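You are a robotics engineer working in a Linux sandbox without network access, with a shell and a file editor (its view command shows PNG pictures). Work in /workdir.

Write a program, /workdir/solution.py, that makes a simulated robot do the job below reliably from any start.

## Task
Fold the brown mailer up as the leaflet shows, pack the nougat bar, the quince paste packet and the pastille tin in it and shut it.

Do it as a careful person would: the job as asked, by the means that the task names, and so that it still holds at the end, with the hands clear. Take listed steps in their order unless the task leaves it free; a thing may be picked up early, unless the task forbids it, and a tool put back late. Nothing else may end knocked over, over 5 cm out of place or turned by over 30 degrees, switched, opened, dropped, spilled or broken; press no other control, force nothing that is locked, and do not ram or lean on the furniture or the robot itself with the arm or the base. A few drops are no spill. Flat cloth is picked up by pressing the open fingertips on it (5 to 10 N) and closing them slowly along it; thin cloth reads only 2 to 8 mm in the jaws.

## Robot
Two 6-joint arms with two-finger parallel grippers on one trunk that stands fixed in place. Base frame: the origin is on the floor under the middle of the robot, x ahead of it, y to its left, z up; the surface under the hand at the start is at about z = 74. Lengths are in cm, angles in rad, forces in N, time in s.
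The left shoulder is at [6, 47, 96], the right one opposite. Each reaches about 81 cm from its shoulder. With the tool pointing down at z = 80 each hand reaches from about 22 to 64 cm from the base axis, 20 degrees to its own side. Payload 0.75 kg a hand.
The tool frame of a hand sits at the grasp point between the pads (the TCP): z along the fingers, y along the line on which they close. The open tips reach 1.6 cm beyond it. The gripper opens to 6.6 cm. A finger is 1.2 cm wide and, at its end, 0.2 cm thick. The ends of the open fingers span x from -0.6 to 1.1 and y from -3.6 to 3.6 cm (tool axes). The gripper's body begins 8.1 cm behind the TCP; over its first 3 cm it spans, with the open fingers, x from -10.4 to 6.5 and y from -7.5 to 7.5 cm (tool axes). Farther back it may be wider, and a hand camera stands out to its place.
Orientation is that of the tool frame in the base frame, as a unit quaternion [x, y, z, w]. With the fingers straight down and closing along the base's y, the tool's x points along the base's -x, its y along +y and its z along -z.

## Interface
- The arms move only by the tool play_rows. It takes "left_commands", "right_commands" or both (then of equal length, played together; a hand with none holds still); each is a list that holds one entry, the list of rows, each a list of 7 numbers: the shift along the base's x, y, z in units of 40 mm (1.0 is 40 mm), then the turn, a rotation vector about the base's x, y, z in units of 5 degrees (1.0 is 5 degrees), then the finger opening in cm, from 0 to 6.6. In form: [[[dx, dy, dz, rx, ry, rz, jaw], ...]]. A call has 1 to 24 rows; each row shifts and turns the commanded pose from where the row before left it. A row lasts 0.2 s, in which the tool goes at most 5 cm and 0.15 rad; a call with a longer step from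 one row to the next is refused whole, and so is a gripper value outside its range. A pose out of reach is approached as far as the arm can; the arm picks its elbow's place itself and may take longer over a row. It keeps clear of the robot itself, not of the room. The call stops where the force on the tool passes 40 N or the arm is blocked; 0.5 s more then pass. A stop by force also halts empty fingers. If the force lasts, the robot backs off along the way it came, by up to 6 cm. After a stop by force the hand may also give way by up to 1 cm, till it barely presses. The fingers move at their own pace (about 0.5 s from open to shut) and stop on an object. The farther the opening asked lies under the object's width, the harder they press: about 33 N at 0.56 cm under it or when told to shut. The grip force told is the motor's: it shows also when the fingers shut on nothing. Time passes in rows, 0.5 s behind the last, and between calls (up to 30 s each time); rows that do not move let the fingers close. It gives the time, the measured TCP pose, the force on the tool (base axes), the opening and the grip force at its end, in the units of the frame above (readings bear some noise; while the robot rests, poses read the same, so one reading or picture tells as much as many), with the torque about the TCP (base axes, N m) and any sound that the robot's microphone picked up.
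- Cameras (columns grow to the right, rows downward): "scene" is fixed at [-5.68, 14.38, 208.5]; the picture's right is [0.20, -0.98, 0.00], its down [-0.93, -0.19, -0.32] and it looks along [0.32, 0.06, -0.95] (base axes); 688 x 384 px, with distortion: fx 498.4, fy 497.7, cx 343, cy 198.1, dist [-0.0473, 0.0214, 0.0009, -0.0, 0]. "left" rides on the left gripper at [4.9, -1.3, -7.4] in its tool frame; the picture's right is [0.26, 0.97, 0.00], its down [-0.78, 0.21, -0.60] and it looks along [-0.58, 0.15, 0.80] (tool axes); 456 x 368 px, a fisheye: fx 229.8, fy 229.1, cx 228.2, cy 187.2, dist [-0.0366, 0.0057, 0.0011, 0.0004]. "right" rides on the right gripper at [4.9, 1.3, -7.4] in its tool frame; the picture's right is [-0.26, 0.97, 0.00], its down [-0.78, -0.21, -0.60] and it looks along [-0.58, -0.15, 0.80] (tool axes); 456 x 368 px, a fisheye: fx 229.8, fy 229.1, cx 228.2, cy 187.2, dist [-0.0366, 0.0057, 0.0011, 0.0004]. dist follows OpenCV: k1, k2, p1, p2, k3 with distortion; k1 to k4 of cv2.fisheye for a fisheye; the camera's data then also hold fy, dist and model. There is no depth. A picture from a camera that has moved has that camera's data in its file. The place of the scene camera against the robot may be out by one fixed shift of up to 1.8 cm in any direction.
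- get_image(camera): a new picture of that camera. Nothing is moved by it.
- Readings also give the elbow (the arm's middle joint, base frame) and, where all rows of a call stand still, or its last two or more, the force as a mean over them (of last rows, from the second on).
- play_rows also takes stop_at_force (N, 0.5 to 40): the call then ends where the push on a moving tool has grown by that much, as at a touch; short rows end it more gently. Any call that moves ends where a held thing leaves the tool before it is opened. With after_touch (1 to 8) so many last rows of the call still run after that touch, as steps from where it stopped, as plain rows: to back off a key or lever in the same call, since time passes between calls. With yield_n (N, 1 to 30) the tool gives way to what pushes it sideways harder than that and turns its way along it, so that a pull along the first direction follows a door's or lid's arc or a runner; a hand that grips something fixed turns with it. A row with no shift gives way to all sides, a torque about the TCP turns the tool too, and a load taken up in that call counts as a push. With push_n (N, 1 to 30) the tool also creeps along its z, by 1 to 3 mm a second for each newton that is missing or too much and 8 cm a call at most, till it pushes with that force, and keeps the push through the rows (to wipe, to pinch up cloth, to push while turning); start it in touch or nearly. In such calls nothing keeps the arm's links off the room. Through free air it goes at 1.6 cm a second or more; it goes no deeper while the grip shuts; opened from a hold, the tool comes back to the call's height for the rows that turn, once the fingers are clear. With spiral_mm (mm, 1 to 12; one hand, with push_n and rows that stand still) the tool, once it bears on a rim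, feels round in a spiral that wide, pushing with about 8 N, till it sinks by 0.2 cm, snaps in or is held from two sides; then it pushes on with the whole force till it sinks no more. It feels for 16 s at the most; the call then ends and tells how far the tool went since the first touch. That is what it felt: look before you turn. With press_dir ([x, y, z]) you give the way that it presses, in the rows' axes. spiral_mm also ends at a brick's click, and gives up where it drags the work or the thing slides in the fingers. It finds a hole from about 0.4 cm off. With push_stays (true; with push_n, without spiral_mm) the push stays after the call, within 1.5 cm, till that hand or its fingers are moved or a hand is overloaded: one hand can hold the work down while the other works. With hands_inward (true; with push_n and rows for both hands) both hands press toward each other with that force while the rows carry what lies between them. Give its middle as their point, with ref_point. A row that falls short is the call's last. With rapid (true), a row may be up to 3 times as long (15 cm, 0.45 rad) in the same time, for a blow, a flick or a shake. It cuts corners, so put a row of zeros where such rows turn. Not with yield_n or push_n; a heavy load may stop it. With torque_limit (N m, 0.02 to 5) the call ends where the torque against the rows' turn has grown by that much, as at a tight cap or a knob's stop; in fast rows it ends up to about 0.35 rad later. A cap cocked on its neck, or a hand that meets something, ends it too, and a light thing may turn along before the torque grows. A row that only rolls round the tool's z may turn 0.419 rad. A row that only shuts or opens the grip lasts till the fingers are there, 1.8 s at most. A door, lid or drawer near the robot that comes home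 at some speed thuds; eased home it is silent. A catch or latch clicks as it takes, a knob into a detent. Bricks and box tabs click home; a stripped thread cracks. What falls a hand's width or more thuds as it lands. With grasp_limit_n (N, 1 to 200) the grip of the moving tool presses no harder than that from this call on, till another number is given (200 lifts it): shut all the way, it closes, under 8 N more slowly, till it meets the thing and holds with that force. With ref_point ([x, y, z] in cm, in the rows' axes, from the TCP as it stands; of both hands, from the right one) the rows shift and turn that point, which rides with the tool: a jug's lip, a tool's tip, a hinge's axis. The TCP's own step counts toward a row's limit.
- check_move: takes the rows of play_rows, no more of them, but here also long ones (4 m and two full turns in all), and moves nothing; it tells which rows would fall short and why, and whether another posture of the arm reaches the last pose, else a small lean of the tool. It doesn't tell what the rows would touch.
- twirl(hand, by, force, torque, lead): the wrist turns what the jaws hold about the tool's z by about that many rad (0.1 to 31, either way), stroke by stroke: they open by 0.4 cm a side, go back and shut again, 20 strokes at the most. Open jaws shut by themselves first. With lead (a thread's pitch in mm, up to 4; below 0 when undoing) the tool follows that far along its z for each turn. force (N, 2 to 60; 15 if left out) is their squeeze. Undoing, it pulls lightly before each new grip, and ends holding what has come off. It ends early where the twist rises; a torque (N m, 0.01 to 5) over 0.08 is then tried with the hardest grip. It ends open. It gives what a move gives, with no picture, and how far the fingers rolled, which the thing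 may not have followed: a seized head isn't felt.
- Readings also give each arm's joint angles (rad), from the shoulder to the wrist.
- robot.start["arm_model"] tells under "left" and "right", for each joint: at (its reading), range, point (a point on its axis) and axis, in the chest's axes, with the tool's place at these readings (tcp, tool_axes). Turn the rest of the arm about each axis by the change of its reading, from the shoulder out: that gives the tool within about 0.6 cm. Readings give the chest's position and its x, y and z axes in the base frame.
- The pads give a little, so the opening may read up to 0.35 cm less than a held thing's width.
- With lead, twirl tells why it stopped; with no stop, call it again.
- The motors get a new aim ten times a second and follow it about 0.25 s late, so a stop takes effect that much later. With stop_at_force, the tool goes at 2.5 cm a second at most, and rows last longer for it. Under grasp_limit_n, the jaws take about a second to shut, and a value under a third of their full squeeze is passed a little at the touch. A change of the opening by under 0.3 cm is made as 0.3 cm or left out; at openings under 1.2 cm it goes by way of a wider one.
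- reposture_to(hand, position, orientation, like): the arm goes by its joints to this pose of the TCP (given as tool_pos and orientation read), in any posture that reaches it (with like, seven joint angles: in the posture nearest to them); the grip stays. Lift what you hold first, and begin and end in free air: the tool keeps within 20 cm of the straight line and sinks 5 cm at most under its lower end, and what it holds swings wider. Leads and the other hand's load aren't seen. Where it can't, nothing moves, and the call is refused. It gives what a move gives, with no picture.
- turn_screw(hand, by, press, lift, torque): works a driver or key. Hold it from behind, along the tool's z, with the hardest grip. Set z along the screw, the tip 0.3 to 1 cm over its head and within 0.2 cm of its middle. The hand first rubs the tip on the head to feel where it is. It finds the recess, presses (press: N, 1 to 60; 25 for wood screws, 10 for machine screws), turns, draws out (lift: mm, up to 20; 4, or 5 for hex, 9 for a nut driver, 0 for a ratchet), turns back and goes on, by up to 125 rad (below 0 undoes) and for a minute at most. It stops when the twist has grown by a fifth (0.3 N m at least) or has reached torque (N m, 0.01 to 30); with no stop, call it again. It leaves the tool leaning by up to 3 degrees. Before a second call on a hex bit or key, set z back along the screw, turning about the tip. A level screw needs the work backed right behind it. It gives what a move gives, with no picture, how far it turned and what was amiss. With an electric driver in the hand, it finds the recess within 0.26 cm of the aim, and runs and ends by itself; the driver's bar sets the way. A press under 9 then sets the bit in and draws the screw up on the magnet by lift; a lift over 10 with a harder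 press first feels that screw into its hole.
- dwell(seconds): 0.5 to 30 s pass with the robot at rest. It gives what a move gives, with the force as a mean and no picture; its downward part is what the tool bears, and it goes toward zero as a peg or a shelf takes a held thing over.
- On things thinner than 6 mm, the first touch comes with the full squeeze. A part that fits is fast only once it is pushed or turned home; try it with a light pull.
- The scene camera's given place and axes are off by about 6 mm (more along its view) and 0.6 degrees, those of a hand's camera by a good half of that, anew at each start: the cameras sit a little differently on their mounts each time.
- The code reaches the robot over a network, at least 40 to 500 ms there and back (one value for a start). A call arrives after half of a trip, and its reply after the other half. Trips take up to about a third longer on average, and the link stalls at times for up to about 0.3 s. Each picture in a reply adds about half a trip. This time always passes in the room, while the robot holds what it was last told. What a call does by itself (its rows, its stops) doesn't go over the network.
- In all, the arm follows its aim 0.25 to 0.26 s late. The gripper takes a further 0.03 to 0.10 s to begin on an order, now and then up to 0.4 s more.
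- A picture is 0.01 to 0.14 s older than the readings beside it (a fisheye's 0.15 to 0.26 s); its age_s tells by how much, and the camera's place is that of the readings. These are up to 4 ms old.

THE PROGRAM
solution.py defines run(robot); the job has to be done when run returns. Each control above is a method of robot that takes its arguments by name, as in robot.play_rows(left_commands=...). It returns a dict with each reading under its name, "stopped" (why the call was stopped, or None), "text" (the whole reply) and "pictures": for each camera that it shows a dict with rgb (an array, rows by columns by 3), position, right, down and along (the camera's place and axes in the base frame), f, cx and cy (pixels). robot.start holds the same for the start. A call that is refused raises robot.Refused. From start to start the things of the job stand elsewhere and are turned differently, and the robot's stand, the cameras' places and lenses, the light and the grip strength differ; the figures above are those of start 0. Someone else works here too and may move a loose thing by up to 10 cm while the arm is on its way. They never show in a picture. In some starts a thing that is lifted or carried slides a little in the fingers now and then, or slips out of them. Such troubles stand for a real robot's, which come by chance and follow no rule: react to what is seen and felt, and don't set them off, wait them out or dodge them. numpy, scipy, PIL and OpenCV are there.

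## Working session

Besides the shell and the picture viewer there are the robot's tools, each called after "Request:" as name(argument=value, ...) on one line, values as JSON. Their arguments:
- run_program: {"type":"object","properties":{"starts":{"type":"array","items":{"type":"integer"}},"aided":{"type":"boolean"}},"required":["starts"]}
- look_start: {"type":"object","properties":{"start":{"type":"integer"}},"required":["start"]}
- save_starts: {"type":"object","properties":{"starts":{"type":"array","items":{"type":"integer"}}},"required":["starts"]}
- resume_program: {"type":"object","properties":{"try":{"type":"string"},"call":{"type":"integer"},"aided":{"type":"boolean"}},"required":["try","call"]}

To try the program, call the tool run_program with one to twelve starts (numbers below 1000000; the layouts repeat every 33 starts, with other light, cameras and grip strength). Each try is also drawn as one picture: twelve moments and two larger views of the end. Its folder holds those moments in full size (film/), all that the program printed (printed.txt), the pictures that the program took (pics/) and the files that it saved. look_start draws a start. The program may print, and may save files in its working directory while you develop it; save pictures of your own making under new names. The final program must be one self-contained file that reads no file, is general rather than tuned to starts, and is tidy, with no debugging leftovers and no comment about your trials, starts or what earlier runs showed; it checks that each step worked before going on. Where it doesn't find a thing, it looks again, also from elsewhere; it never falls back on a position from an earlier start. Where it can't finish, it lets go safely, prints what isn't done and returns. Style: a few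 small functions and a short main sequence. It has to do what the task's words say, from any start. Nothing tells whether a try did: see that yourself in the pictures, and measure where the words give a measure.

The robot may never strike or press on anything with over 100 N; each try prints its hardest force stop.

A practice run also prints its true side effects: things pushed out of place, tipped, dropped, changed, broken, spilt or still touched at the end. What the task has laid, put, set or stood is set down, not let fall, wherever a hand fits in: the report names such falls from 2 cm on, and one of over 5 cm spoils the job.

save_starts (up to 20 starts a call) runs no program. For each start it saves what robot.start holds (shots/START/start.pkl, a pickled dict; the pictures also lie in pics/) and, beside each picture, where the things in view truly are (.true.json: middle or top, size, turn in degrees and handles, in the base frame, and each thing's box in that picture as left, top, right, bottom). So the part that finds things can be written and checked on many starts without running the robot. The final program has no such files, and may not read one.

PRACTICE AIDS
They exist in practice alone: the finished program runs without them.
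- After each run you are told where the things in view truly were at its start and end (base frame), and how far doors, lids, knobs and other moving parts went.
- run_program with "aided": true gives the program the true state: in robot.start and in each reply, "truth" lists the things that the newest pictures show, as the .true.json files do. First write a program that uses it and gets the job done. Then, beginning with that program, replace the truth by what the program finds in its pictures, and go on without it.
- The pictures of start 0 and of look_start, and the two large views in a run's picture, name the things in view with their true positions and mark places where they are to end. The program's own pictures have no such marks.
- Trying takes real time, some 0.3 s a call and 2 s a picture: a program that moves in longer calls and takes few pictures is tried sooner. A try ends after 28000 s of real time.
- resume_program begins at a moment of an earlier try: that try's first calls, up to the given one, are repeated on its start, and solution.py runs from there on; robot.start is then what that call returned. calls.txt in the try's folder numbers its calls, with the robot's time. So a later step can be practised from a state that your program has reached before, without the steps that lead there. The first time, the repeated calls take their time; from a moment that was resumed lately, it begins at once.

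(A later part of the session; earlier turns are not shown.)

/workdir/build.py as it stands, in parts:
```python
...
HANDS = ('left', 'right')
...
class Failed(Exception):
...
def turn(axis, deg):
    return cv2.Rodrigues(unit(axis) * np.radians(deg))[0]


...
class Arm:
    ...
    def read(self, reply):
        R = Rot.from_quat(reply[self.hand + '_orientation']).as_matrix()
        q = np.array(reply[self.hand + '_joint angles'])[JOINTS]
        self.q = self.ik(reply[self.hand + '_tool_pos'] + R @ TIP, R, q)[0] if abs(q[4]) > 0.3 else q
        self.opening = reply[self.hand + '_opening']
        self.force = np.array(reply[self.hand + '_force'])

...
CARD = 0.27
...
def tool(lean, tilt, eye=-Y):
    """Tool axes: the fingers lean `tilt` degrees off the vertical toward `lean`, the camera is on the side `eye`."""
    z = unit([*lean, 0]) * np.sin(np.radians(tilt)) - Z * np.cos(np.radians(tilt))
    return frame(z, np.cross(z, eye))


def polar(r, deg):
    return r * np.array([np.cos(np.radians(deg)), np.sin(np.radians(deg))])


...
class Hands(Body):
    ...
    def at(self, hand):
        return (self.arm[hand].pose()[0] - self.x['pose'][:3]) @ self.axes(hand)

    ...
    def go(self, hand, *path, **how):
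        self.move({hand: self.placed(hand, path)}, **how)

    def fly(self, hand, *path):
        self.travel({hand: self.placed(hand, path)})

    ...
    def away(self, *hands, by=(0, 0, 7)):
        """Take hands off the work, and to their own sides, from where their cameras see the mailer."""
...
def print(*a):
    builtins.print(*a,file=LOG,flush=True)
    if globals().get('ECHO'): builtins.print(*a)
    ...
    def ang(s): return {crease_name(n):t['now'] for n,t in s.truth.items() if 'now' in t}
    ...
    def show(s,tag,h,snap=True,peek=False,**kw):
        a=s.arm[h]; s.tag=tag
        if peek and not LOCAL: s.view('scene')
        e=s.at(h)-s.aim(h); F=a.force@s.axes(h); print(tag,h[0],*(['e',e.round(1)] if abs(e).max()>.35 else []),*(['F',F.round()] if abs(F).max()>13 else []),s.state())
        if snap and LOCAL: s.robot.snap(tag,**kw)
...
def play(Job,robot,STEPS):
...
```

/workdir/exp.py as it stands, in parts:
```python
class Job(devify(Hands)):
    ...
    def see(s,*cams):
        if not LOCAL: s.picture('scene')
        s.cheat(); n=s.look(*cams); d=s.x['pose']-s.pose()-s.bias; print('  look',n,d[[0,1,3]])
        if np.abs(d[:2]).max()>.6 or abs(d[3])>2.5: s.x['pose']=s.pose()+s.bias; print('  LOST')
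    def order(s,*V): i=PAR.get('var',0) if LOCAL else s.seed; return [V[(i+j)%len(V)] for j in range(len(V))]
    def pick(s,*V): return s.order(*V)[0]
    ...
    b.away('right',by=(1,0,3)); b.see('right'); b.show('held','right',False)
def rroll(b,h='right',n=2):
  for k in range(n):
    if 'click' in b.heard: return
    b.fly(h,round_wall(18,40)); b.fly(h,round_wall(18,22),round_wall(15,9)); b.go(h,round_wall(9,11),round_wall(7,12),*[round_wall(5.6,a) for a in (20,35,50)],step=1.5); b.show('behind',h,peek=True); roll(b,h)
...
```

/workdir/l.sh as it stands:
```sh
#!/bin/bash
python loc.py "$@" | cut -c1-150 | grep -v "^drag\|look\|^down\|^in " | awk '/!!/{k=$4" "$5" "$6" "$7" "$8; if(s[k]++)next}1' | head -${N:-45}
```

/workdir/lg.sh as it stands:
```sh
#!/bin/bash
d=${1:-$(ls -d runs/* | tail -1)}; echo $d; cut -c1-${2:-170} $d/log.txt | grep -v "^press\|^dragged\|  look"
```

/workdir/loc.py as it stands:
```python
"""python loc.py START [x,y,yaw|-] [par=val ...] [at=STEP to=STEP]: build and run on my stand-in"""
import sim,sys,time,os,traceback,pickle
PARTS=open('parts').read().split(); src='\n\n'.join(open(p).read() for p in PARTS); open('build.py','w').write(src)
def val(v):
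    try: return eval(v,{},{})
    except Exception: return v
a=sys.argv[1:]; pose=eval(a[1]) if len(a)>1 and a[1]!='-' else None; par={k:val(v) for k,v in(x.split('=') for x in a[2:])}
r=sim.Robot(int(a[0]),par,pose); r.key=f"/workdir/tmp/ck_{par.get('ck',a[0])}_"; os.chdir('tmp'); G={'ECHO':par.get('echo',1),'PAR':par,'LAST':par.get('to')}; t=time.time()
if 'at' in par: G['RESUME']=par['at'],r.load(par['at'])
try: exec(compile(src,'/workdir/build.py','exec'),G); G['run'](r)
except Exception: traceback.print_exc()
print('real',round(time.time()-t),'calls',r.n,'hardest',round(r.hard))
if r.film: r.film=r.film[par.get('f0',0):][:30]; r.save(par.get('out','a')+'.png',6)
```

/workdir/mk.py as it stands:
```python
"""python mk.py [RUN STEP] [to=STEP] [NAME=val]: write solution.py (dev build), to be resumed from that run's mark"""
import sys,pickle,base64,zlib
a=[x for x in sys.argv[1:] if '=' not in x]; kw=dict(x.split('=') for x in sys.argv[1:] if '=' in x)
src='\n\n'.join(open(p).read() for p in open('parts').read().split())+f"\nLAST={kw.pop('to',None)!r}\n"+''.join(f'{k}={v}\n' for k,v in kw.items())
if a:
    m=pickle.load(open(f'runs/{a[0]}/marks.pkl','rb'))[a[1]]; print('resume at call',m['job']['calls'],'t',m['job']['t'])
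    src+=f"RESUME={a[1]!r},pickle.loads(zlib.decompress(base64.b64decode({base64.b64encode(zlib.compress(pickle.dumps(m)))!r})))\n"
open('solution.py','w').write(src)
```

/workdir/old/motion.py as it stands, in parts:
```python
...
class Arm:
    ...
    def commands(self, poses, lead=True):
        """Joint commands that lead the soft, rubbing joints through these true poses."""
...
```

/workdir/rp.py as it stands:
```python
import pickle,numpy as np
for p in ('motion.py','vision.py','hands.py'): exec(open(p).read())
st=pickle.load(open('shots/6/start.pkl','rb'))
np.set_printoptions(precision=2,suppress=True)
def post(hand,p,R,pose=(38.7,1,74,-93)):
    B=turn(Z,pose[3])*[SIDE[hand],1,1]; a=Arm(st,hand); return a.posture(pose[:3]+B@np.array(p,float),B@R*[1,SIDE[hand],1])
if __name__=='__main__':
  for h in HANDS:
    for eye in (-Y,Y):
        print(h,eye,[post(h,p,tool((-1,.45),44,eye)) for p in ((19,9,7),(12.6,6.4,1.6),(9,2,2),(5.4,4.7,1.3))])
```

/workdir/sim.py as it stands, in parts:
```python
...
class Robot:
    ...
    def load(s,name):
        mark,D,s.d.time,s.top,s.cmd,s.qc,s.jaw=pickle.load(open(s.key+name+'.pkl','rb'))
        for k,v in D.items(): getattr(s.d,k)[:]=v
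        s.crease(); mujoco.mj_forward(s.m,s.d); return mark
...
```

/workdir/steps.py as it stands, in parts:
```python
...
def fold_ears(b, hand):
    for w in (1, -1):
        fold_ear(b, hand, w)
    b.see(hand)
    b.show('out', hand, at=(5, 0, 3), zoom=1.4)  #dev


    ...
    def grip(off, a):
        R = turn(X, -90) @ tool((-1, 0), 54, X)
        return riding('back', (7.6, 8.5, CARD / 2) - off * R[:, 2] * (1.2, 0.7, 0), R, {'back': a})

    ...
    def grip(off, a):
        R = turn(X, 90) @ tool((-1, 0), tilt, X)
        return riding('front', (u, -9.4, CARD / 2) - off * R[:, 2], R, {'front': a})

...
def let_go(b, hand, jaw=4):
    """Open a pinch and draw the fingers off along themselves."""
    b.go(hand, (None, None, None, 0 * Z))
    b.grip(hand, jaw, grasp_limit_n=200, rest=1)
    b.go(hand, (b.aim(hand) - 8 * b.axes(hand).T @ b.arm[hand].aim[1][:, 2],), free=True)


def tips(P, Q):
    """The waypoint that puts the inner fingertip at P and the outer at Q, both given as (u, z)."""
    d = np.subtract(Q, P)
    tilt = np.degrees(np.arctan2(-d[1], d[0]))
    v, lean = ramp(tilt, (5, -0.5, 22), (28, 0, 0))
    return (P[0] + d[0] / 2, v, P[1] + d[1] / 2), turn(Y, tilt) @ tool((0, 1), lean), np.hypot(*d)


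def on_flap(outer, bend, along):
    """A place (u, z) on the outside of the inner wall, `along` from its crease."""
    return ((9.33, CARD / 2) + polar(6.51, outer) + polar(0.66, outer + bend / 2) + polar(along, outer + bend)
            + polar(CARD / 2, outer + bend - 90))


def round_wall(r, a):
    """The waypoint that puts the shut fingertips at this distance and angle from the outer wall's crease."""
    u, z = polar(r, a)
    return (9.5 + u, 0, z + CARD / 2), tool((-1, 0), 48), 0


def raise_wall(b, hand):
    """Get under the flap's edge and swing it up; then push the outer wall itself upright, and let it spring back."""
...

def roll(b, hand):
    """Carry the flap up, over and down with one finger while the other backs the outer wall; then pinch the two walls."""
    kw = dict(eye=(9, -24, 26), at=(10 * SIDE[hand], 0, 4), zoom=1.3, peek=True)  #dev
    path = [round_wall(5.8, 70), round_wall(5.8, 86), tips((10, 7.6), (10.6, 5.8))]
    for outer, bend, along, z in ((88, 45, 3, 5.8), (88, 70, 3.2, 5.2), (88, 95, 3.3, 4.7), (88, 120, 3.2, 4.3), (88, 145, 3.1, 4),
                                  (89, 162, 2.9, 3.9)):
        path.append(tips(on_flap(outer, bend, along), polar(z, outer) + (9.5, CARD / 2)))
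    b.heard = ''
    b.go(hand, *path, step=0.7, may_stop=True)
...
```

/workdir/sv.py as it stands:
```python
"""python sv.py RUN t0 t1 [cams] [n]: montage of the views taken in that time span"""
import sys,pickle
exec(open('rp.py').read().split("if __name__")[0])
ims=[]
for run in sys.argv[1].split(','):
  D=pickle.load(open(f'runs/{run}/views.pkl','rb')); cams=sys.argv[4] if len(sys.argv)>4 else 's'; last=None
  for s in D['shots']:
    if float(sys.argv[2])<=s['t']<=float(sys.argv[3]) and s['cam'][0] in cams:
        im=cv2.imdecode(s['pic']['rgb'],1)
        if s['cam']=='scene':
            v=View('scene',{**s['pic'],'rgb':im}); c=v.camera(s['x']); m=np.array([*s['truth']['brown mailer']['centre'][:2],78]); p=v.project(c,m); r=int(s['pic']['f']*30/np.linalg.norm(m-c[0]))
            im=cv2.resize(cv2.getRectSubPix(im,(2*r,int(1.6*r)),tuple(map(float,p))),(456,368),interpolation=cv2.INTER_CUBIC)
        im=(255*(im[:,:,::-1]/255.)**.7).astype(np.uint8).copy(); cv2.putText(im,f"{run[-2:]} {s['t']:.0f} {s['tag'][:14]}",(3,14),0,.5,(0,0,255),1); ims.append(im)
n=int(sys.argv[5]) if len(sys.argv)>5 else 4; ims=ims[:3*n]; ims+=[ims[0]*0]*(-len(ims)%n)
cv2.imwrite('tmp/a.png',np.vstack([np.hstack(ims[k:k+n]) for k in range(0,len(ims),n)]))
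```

```bash
cd /workdir
python - <<'E'
s=open('steps.py').read()
old=s[s.index("def roll(b, hand):"):]
new='''ASTRIDE = turn(Y, -3) @ tool((0, 1), 22)     # one finger on each side of a side wall


def roll(b, hand):
    """Carry the flap up, over and down with one finger while the other backs the outer wall."""
    path = [*(round_wall(5.7, a) for a in (55, 70, 86)), tips((10, 7.6), (10.6, 5.8))]
    for bend, along, z in ((45, 3, 5.8), (70, 3, 5.2), (95, 3, 4.7), (120, 3.1, 4.2), (145, 3.4, 3.7), (162, 3.6, 3.3)):
        path.append(tips(on_flap(88, bend, along), polar(z, 88) + (9.5, CARD / 2)))
    b.go(hand, *path, step=0.7, may_stop=True)
    b.state_of('rolled', hand, True)  #dev


def clamp(b, hand):
    """Pinch the doubled side wall, which fixes the ears in it, and press the box on the table with it."""
    b.go(hand, ((9, -0.5, 3), ASTRIDE, 1.5), may_stop=True)
    b.grip(hand, 0, grasp_limit_n=200, rest=1)
    b.go(hand, (None, tool((0, 1), 22), None, -18 * Z), rest=1, may_stop=True)
    b.state_of('clamped', hand, True)  #dev


def press_ear(b, hand, w):
    """Pinch an ear and push it down to the floor, which stands its wall upright."""
    v = 1.9 * w + 0.4
    b.fly(hand, ((9.2, v - 3, 10), tool((0, 1), 22), 4), ((9.2, v - 1.4, 6.5),))
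    b.go(hand, ((9.2, v, 3),), step=1.5)
    b.grip(hand, 0, rest=1)
    b.go(hand, ((9.05, v - 0.2 * w, 2.6), None, None, -16 * Z), rest=2, may_stop=True)
    b.state_of('ear pressed', hand, True)  #dev
    let_go(b, hand)


def latch(b, hand):
    """Bring the inner wall's tabs over their slots and push them home."""
    for squeeze in (7, 12):
        for jaw in (1.8, 1.4):
            b.go(hand, ((9, -0.5, 3.2), ASTRIDE, jaw, 0 * Z), may_stop=True)
            b.state_of('near', hand)  #dev
        b.grip(hand, 0, grasp_limit_n=squeeze, rest=2)
        b.state_of('shut', hand)  #dev
        b.go(hand, ((9, -0.5, 2), None, None, -10 * Z), step=0.4, grasp_limit_n=5, may_stop=True)
        b.state_of('wiped', hand)  #dev
        if 'click' in b.heard:
            break
        b.go(hand, ((8.7, -0.5, 2), None, 2.1, 0 * Z), grasp_limit_n=200, may_stop=True)
        b.state_of('open', hand)  #dev
    let_go(b, hand, 3)
    b.state_of('off', hand, True)  #dev
    if b.ang()[hand + ' outer'] > 85:  #dev
        b.fly(hand, ((8, 0, 11), tool((-1, 0), 48), 0), ((7.2, 0, 8),))
        for force in (6, 14):
            b.go(hand, ((7.2, 0, 6.1), None, None, -force * Z), step=0.7, may_stop=True)
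            b.state_of('pressed', hand)  #dev
        b.go(hand, (None, None, None, 0 * Z), ((9, 0, 11),), free=True)


def behind_wall(b, hand):
    """Bring the shut fingers behind an outer wall that stands half raised."""
    b.fly(hand, round_wall(18, 40))
    b.fly(hand, round_wall(18, 22), round_wall(15, 9))
    b.go(hand, round_wall(9, 11), round_wall(7, 12), round_wall(5.6, 20), round_wall(5.6, 35), step=1.5)
'''
s=s.replace(old,new)
open('steps.py','w').write(s)
s=open('exp.py').read()
s=s[:s.index("def rroll(")]+'''def rroll(b): behind_wall(b,'right'); roll(b,'right'); clamp(b,'right')
def lears(b):
    let_go(b,'left'); b.away('left',by=(1,0,3)); b.see('left'); b.show('switched','left',peek=True); fold_ears(b,'left')
def upright(b):
    for w in (1,-1): press_ear(b,'left',w)
    b.away('left',by=(1,0,3)); b.see('left'); b.show('upright','left',peek=True)
def finish(b,h):
    b.heard=''
    for k in range(3):
        if k: behind_wall(b,h); roll(b,h)
        latch(b,h)
        if 'click' in b.heard: return
    raise Failed('no click')
def llatch(b): roll(b,'left'); finish(b,'left')
def rlatch(b):
    b.fly('left',((9,-3.5,10),tool((0,1),22),4),((9,-2,6.5),)); b.go('left',((9,-.5,3),),step=1.5); clamp(b,'left'); finish(b,'right')
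def free(b):
    let_go(b,'left'); b.away(*HANDS,by=(1,0,3))
    b.see(*HANDS); b.show('free','right')
STEPS=[('place',place),('sides',crease_sides),('crease',crease_front),('front',fold_front),('back',fold_back),('rears',rears),
 ('rwall',lambda b:raise_wall(b,'right')),('pinch',pinch),('rroll',rroll),('lears',lears),('upright',upright),('lwall',lambda b:raise_wall(b,'left')),('llatch',llatch),('rlatch',rlatch),('free',free)]
def run(robot): play(Start,robot,STEPS)
'''
s=s.replace("    def order(s,*V)","""    def state_of(s,tag,h,peek=False):
        s.said={k:v for k,v in s.said.items() if h+' wall top' not in k and h+' inner' not in k}; s.show(f'{tag} {s.arm[h].opening} z{s.at(h)[2]:.1f}',h,peek,peek)
    def order(s,*V)""")
open('exp.py','w').write(s)
E
N=90 ./l.sh 26 - at=rroll ck=t; python mk.py 030_start40 pinch
```

```text
== rroll 180 360
rolled 2.1 z4.2 r e [-0.4  0.3  0.8] F [16. -6. 10.] box[ 0.5 -0.4  2. ] Ro=90 Rt=98 Ri=58 Lbe=-0 Lw=16
TEXT [' a click']
clamped 0.83 z3.6 r e [-0.3  0.4  0.6] F [-6.  2. 28.] box[ 0.5 -0.4  1.8] Rt=87 Ri=94 Rbe=90
== lears 188 380
switched l F [-5. 14. -3.]  B=83 lid=-49 Lw=10
ear l box[0.2 0.5 0.8] Lbe=170
ear l box[ 0.9  1.  -2.1] F=84 Rt=84 Ri=97 Lfe=136 Lbe=94
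out l  Lfe=75
== upright 204 412
   !! call 26: near left rail / right rail 2
ear pressed 0.23 z2.4 l F [ 0.  1. 21.]  B=91 Li=16 Lbe=90
ear pressed 0.21 z2.2 l e [ 0.  -0.1 -0.4] F [ 7. -5. 19.]  F=91 Rt=87 Ri=94 Li=16 Lfe=89
upright l  B=88 Lfe=75
== lwall 222 441
swung l  F=85 Lo=52 Lt=17 Li=42 Lfe=82
under l  Lo=24 Lt=7 Li=24 Lfe=75
pushed l box[ 0.   0.5 -0.2] Lo=90 Lfe=90
back l e [ 0.1 -0.1 -0.4] box[ 0.1  0.5 -0.3] Lo=52 Lfe=82
== llatch 227 457
rolled 2.08 z4.1 l e [-0.5  0.3  0.6] box[ 0.1  0.5 -0.5] B=85 Lo=89 Lt=93 Li=64 Lfe=89
near 1.82 z3.8 l e [-0.6  0.3  0.6] box[ 0.1  0.4 -0.5] Lt=94 Li=74
near 1.46 z3.7 l e [-0.5  0.3  0.5]  Lt=94 Li=77
shut 1.41 z3.7 l e [-0.5  0.3  0.5]  Lt=93 Li=79
wiped 1.53 z2.5 l e [-0.6  0.2  0.5] F [-2.  2. 18.]  Lt=92 Li=80
TEXT [' a click']
open 2.1 z2.5 l e [-0.1  0.1  0.5] box[ 0.1  0.4 -0.4] Lt=87 Li=91
near 1.81 z3.2 l box[ 0.1  0.4 -0.5] Lt=87 Li=91
near 1.41 z3.2 l  Lt=87 Li=92
shut 0.88 z3.3 l  Lt=87 Li=94
wiped 0.89 z2.0 l F [-0. -1. 16.]  Lt=87 Li=94
off 3.0 z9.4 l  Lt=86 Li=91
pressed 0 z6.5 l e [-0.1 -0.   0.4] F [ 5. -5. 18.] box[ 0.1  0.4 -0. ] Lt=87 Li=91
pressed 0 z6.4 l F [ 5. -5. 24.] box[ 0.1  0.4 -0.1] Lt=89 Li=89
== rlatch 245 488
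clamped 0.82 z2.8 l F [-10.   5.  19.]  Lt=87 Li=93
near 1.8 z3.2 r  Rt=86 Ri=92
near 1.4 z3.2 r  Rt=86 Ri=92
shut 0.89 z3.2 r  Rt=86 Lt=85 Ri=94 Li=96
wiped 0.9 z1.9 r F [ 3. -0. 15.]  Rt=87 Ri=94
open 2.1 z2.3 r  Rt=86 Lt=81 Ri=92 Li=100
near 1.8 z3.2 r  Rt=86 Ri=92
near 1.41 z3.2 r box[ 0.4 -0.3  0.1] Rt=86 Ri=92
shut 0.87 z3.2 r box[ 0.4 -0.3  0. ] Rt=84 Ri=97
wiped 0.89 z2.0 r F [ 1. -0. 16.] box[ 0.4 -0.3 -0.1] Rt=87 Ri=94
open 2.1 z2.3 r box[ 0.5 -0.6  0. ] Rt=86 Ri=92
off 3.0 z9.4 r box[ 0.5 -0.8  0.1] Rt=86 Ri=92
pressed 0 z6.7 r e [-0.2 -0.   0.6] F [ 7. -6. 18.] box[ 0.6 -0.9 -0. ] Rt=86 Lt=84 Ri=91 Li=97
pressed 0 z6.6 r e [-0.1 -0.   0.5] F [ 8. -7. 27.] box[ 0.6 -0.9 -0. ] Rt=88 Ri=90
rolled 2.07 z3.6 r box[ 0.6 -1.1 -0.2] Rt=87 Ri=91
near 1.83 z3.5 r e [-0.6  0.   0.3] box[ 0.6 -1.1 -0.3] Rt=87 Ri=92
near 1.43 z3.5 r e [-0.6  0.   0.3] box[ 0.7 -1.  -0.3] Rt=87 Ri=94
shut 0.89 z3.5 r e [-0.7 -0.1  0.3] box[ 0.8 -0.8 -0.2] Rt=87 Ri=94
wiped 0.88 z2.2 r e [-0.7 -0.1  0.2] F [-1. -0. 17.] box[ 0.8 -0.9 -0.3] Rt=87 Ri=94
open 2.1 z2.4 r e [-0.2  0.   0.4] box[ 0.8 -1.  -0.2] Rt=86 Ri=92
near 1.83 z3.3 r e [-0.4 -0.2  0.1] F [-15.   7.  -7.] box[ 0.9 -0.9  0.7]t3 Rt=87 Ri=94
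near 1.44 z3.3 r e [-0.5 -0.2  0.1] F [-14.   6.  -7.] box[ 1.  -0.8  0.8]t3 Rt=87 Ri=94
shut 0.85 z3.3 r e [-0.6 -0.2  0.1] box[ 1.  -0.7  0.8]t3 Rt=87 Ri=94
wiped 0.9 z2.1 r e [-0.6 -0.2  0.1] F [-1. -1. 13.] box[ 1.  -0.8  0.7] Rt=87 Lt=81 Ri=94 Li=100
open 2.1 z2.3 r box[ 0.9 -1.   0.2] Rt=86 Ri=92
off 3.0 z9.4 r box[ 0.9 -1.1  0.2] Rt=86 Lt=84 Ri=92 Li=97
pressed 0 z6.7 r e [-0.2 -0.   0.6] F [ 8. -6. 19.] box[ 0.9 -1.1  0.2] Rt=87 Ri=91
pressed 0 z6.6 r e [-0.2 -0.   0.5] F [ 8. -8. 27.] box[ 0.9 -1.1  0.2] Rt=88 Ri=90
rolled 2.07 z3.6 r box[ 0.9 -1.2  0.2] Rt=87 Ri=91
near 1.83 z3.6 r e [-0.6  0.   0.4] box[ 0.9 -1.1  0.2] Rt=87 Ri=92
near 1.44 z3.4 r e [-0.6 -0.   0.2] box[ 1.  -1.   0.5] Rt=87 Lt=86 Ri=94 Li=95
shut 0.89 z3.5 r e [-0.7 -0.   0.3] box[ 1.  -0.9  0.4] Rt=87 Ri=94
wiped 0.9 z2.2 r e [-0.8 -0.1  0.2] F [-4.  1. 14.] box[ 1.  -0.9  0.4] Rt=87 Ri=94
open 2.1 z2.4 r e [-0.2 -0.   0.4] box[ 1.  -1.1  0.1] Rt=86 Ri=92
near 1.83 z3.3 r e [-0.5 -0.2  0.1] F [-15.   7.  -7.] box[ 1.1 -1.   0.8]t3 Rt=87 Ri=94
near 1.44 z3.3 r e [-0.5 -0.2  0.1] F [-14.   6.  -7.] box[ 1.1 -0.9  0.9]t3 Rt=87 Ri=94
shut 0.85 z3.4 r e [-0.7 -0.2  0.2] box[ 1.1 -0.7  0.9]t3 Rt=87 Ri=94
wiped 0.9 z2.1 r e [-0.7 -0.2  0.1] F [-1. -1. 14.] box[ 1.1 -0.8  0.7] Rt=87 Lt=81 Ri=94 Li=100
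open 2.1 z2.3 r box[ 1.  -1.1  0.1] Rt=86 Ri=92
off 3.0 z9.4 r box[ 1.  -1.2  0.1] Rt=86 Lt=84 Ri=92 Li=97
pressed 0 z6.7 r e [-0.2 -0.   0.6] F [ 9. -7. 21.] box[ 1.  -1.2  0.1] Rt=86 Ri=91
pressed 0 z6.7 r e [-0.2 -0.   0.6] F [ 8. -8. 27.] box[ 1.  -1.2  0.1] Rt=88 Ri=90
FAILED no click
failed r box[ 1.  -1.2  0.1] 
time 602.5
real 75 calls 131 hardest 33
resume at call 184 t 343.5
```

```bash
cd /workdir && python - <<'E'
s=open('exp.py').read()
s=s.replace("def rroll(b): behind_wall(b,'right'); roll(b,'right'); clamp(b,'right')","def rroll(b): b.heard=''; behind_wall(b,'right'); roll(b,'right'); clamp(b,'right')")
s=s.replace("def llatch(b): roll(b,'left')","def llatch(b): b.early='click' in b.heard; roll(b,'left')")
s=s.replace("clamp(b,'left'); finish(b,'right')","clamp(b,'left'); let_go(b,'right') if b.early else finish(b,'right')")
open('exp.py','w').write(s)
E
python mk.py 030_start40 pinch
```

```text
resume at call 184 t 343.5
```

Request:
resume_program(try="030_start40", call=184, aided=true)

```text
start 40: the program ran to its end; ended at 571 s after 144 calls; force stops 0; side effects: none; picture: runs/037_start40/film.png
truly, at the start (base frame, cm): brown mailer middle [29.0, 13.3, 74.1], turned -61.0 degrees; nougat bar middle [36.5, 42.9, 74.8], turned -31.0 degrees; brown mailer inside top [29.4, 13.5, 74.3], turned -61.0 degrees; quince paste packet middle [35.9, -23.2, 74.8], turned 156.0 degrees; pastille tin middle [35.1, 57.7, 74.8], turned 106.0 degrees; brown mailer right front ear middle [26.9, -1.0, 74.1], turned to -0.0 degrees (shut 90.0, open 0.0); brown mailer right outer wall middle [35.1, 2.2, 74.1], turned to -0.0 degrees (shut 90.0, open 0.0); brown mailer front wall middle [21.2, 9.0, 74.1], turned to 0.0 degrees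 (shut 90.0, open 0.0); brown mailer right wall top middle [36.8, -0.9, 74.1], turned to 0.0 degrees (shut 90.0, open 0.0); brown mailer right inner wall middle [38.5, -4.0, 74.1], turned to 0.0 degrees (shut 90.0, open 0.0); brown mailer right back ear middle [42.2, 7.4, 74.1], turned to 0.0 degrees (shut 90.0, open 0.0); brown mailer back wall middle [36.8, 17.6, 74.1], turned to -0.0 degrees (shut 90.0, open 0.0); brown mailer left front ear middle [15.8, 19.2, 74.1], turned to -0.0 degrees (shut 90.0, open 0.0); brown mailer left outer wall middle [23.0, 24.3, 74.1], turned to -0.0 degrees (shut 90.0, open 0.0); brown mailer right lid wing middle [49.6, 12.5, 74.1], turned to 0.0 degrees (shut 90.0, open 0.0); brown mailer left back ear middle [31.2, 27.6, 74.1], turned to 0.0 degrees (shut 90.0, open 0.0)
truly, at the end (base frame, cm): brown mailer middle [37.9, 0.7, 74.1], turned -92.0 degrees; nougat bar middle [36.5, 42.9, 74.8], turned -31.0 degrees; brown mailer inside top [38.3, 0.7, 74.3], turned -92.0 degrees; quince paste packet middle [46.9, -25.6, 74.8], turned -28.0 degrees; pastille tin middle [35.1, 57.7, 74.8], turned 106.0 degrees; brown mailer right wall top middle [37.5, -8.3, 80.6], turned to 92.9 degrees (shut 90.0, open 0.0); brown mailer left wall top middle [38.3, 9.7, 80.6], turned to 92.9 degrees (shut 90.0, open 0.0); brown mailer left lid wing middle [47.9, 10.9, 84.6], turned to 1.1 degrees (shut 90.0, open 0.0); brown mailer right lid wing middle [47.2, -10.3, 84.5], turned to -2.4 degrees (shut 90.0, open 0.0); brown mailer right outer wall middle [37.5, -8.7, 77.4], turned to 89.6 degrees (shut 90.0, open 0.0); brown mailer left outer wall middle [38.3, 10.0, 77.4], turned to 89.6 degrees (shut 90.0, open 0.0); brown mailer right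 front ear middle [34.3, -8.2, 77.3], turned to 89.5 degrees (shut 90.0, open 0.0); brown mailer right inner wall middle [37.5, -8.0, 77.4], turned to 86.5 degrees (shut 90.0, open 0.0); brown mailer left inner wall middle [38.2, 9.3, 77.4], turned to 86.5 degrees (shut 90.0, open 0.0); brown mailer left front ear middle [35.1, 9.8, 77.3], turned to 89.5 degrees (shut 90.0, open 0.0); brown mailer left back ear middle [41.4, 9.5, 77.3], turned to 89.5 degrees (shut 90.0, open 0.0)
truly, parts that move: brown mailer right front ear turns from 90 (shut) to 0 (open) degrees: -0 at the start, -0 to 90.1 on the way, 89.5 at the end; brown mailer right outer wall turns from 90 (shut) to 0 (open) degrees: -0 at the start, -0 to 90.4 on the way, 89.6 at the end; brown mailer front wall turns from 90 (shut) to 0 (open) degrees: 0 at the start, 0 to 92.4 on the way, 88.3 at the end; brown mailer right wall top turns from 90 (shut) to 0 (open) degrees: 0 at the start, 0 to 94.1 on the way, 92.9 at the end; brown mailer right inner wall turns from 90 (shut) to 0 (open) degrees: 0 at the start, 0 to 110.8 on the way, 86.5 at the end; brown mailer right back ear turns from 90 (shut) to 0 (open) degrees: 0 at the start, 0 to 90.1 on the way, 89.5 at the end; brown mailer back wall turns from 90 (shut) to 0 (open) degrees: -0 at the start, -0 to 92.4 on the way, 88.3 at the end; brown mailer left front ear turns from 90 (shut) to 0 (open) degrees: -0 at the start, -13.7 to 161.6 on the way, 89.5 at the end
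```

```bash
cd /workdir; ./lg.sh runs/037_start40 170
```

```text
runs/037_start40
== pinch 184 344
front held r  Rfe=88 Ro=42 F=92
astride l box[-0.1  0.2  1.7] 
upright l F [-7. 14. -0.]  B=92 lid=-31 Lw=13
held r e [-0.4  0.2  1.1]  Rfe=84 F=88
== rroll 213 386
rolled 2.08 z3.2 r  Rfe=89 Ro=89 Rt=74 Ri=93 Rbe=90
  STOP stopped in row 1 (right hand): the held thing left the tool; the commanded pose is now the
clamped 0.82 z2.8 r F [-15.   7.  19.]  Rt=69 Ri=111
== lears 223 408
switched l  lid=-41 Lw=1
ear l  B=82 Lbe=172
ear l e [ 0.4  0.5 -0.4] F [-5. 13. -9.]  F=82 Rt=72 Ri=108 Lfe=162 Lbe=90
out l  Lfe=85
== upright 244 442
ear pressed 0.19 z2.4 l F [-9.  8. 16.]  B=91 Li=19
ear pressed 0.2 z2.7 l F [-8.  8. 18.]  F=86 Li=18
upright l  
== lwall 266 471
swung l  Lo=65 Lt=9 Li=34
under l  Lo=29 Lt=1 Li=20
pushed l e [ 0.8  0.3 -0.6] F [ 14. -10.   6.]  Lfe=90 Lo=90
back l e [ 0.2 -0.1 -0.8]  Lfe=85 Lo=54
== llatch 275 488
rolled 2.1 z3.5 l  Rt=76 Ri=104 Lfe=89 Lo=89 Lt=98 Li=63
near 2.03 z3.6 l e [-0.5  0.2  0.4]  Lt=96 Li=66
near 1.98 z3.6 l e [-0.5  0.2  0.4]  Lt=94 Li=68
shut 2.04 z3.6 l e [-0.5  0.2  0.4]  Lt=94 Li=68
wiped 2.32 z2.9 l e [-0.6  0.2  0.9] F [-7.  3. 19.]  Lt=94 Li=69
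  STOP stopped in row 2 (left hand): the held thing left the tool; the commanded pose is now the 
open 2.1 z3.0 l  Lt=83 Li=83
  STOP stopped in row 1 (left hand): the held thing left the tool; the commanded pose is now the 
near 1.83 z3.1 l  Lt=74 Li=98
near 1.48 z3.0 l  Lt=73 Li=99
shut 1.13 z3.1 l  Lt=69 Li=108
TEXT ['heard: click, click']
wiped 1.01 z1.9 l  Lt=80 Li=100
off 3.04 z8.9 l e [ 0.  -0.1 -0.5]  Lt=80 Li=99
== rlatch 295 522
clamped 0.84 z3.0 l F [-8.  5. 20.]  Lt=93 Li=88
near 1.89 z4.9 r e [-0.9  0.8  1.7] t4 Rt=75 Ri=104
near 1.52 z5.0 r e [-0.8  1.   1.8] box[-0.4 -0.2 -1.3]t4 Rt=75 Ri=104
shut 0.99 z5.1 r e [-0.7  1.2  1.9] box[-0.5 -0.4 -1.3]t5 Rt=74 Ri=105
wiped 0.92 z3.7 r e [-0.5  0.7  1.7] box[-0.2 -0.5 -0.3] Rt=74 Ri=106
open 2.19 z4.6 r e [-1.   1.   2.6] F [14. -4. -2.] box[-0.4 -0.6 -1.3]t2 Rt=73 Ri=106
near 1.82 z5.3 r e [-1.2  0.9  2.1] box[-0.4 -0.6 -1.3]t2 Rt=73 Ri=106
near 1.46 z5.3 r e [-1.   0.9  2.1] box[-0.4 -0.6 -1.3]t2 Rt=73 Ri=106
shut 0.87 z5.2 r e [-0.7  0.9  2. ] box[-0.4 -0.6 -1.3]t2 Rt=73 Ri=107
wiped 0.87 z4.6 r e [-0.7  0.8  2.6] F [ 2. -1. 20.] box[-0.4 -0.7 -1.3] Rt=75 Ri=105
open 2.25 z4.9 r e [-1.2  0.9  2.9] F [16. -8. -2.] box[-0.5 -0.7 -1.3] Rt=74 Ri=105
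off 2.98 z11.5 r e [-1.1  0.9  2.1] box[-0.5 -0.7 -1.3] Rt=73 Ri=106 B=88
TEXT ['heard: click, click']
== free 319 562
free r  
== last 328 570
time 570.2
```

```bash
cd /workdir
sed -i 's/\^press\\|//' lg.sh; grep -n -A4 "^off" runs/037_start40/log.txt | cut -c1-140; python - <<'E'
import pickle
D=pickle.load(open(f'runs/037_start40/views.pkl','rb'))
for s in D['shots']:
    if s['t']>400: print(round(s['t']),s['cam'][0],s['tag'][:12],*[f"{k[0]+k.split()[-1][0]}={s['ang'][k]}{'' if k in s['fresh'] else '?'}" for k in('front','back','lid','right top','left top')])
E
python sv.py 037_start40 440 600 s; python - <<'E'
import cv2
a=cv2.imread('/workdir/start0/pics/000_scene.png'); print(a.shape)
E
ls tmp/*.png | head -30
```

```text
44:off 3.04 z8.9 l e [ 0.  -0.1 -0.5]  Lt=80 Li=99
45-pressed 0.0 z6.4 l F [ 2.  0. 14.]  Lt=89 Li=92
46-pressed 0.0 z6.3 l F [-0.  1. 22.]  Lt=94 Li=86
47-== rlatch 295 522
48-clamped 0.84 z3.0 l F [-8.  5. 20.]  Lt=93 Li=88
--
59:off 2.98 z11.5 r e [-1.1  0.9  2.1] box[-0.5 -0.7 -1.3] Rt=73 Ri=106 B=88
60-TEXT ['heard: click, click']
61-pressed 0.0 z6.7 r e [ 0.  -0.1  0.6] F [ 3. -5. 18.] box[-0.5 -0.7 -1.3] Rt=92 Ri=89
62-pressed 0.0 z6.7 r e [ 0.1 -0.1  0.6] F [-1.  0. 23.] box[-0.5 -0.7 -1.3] Rt=94 Ri=86
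63-== free 319 562
403 s rolled 2.08  ff=86.1 bb=91.3 ll=-31.2? rt=74.4 lt=0.1
408 s clamped 0.82 ff=86.1 bb=91.2 ll=-31.2? rt=69.2 lt=0.1
420 s clamped 0.82 ff=86.0 bb=91.0 ll=-41.4 rt=71.0 lt=0.1?
420 l clamped 0.82 ff=86.0 bb=91.0 ll=-41.4 rt=71.0 lt=0.1?
420 s switched ff=86.0 bb=91.0 ll=-41.4 rt=71.0 lt=0.1?
429 s ear ff=86.0 bb=82.5 ll=-41.4? rt=71.2 lt=0.1
439 s ear ff=82.5 bb=82.6 ll=-41.4? rt=72.0 lt=0.1
442 s ear ff=82.6 bb=82.6 ll=-41.4? rt=72.1 lt=0.1
442 l ear ff=82.6 bb=82.6 ll=-41.4? rt=72.1 lt=0.1
452 s ear pressed  ff=82.6? bb=91.2 ll=-41.4? rt=72.5 lt=0.1
462 s ear pressed  ff=86.2 bb=90.9? ll=-41.4? rt=73.0 lt=0.1
471 s ear pressed  ff=86.2 bb=90.6 ll=-42.5 rt=73.4 lt=0.1?
471 l ear pressed  ff=86.2 bb=90.5 ll=-42.5 rt=73.4 lt=0.1?
471 s upright ff=86.2 bb=90.5 ll=-42.5 rt=73.4 lt=0.1?
481 s swung ff=86.2? bb=90.2? ll=-42.5? rt=73.7 lt=8.6
484 s under ff=86.2 bb=90.2? ll=-42.5? rt=73.8 lt=1.3
487 s pushed ff=86.2? bb=90.2? ll=-42.5? rt=74.2 lt=1.3
488 s back ff=86.2 bb=90.2? ll=-42.5? rt=74.4 lt=1.3
496 s rolled 2.1 z ff=86.1 bb=90.2? ll=-42.5? rt=76.3 lt=97.9
513 s off 3.04 z8. ff=86.9 bb=90.2? ll=-42.5? rt=76.1 lt=80.2
532 s clamped 0.84 ff=87.5 bb=90.2? ll=-42.5? rt=75.7 lt=92.6
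552 s off 2.98 z11 ff=87.8 bb=88.3 ll=-42.5? rt=73.4 lt=94.1
570 s pressed 0.0  ff=88.3? bb=88.3? ll=-42.5? rt=92.9 lt=92.9
570 l pressed 0.0  ff=88.3? bb=88.3? ll=-42.5? rt=92.9 lt=92.9
570 r pressed 0.0  ff=88.3? bb=88.3? ll=-42.5? rt=92.9 lt=92.9
(384, 688, 3)
tmp/a.png
tmp/b.png
tmp/m0.png
tmp/m1.png
tmp/m2.png
tmp/m3.png
```

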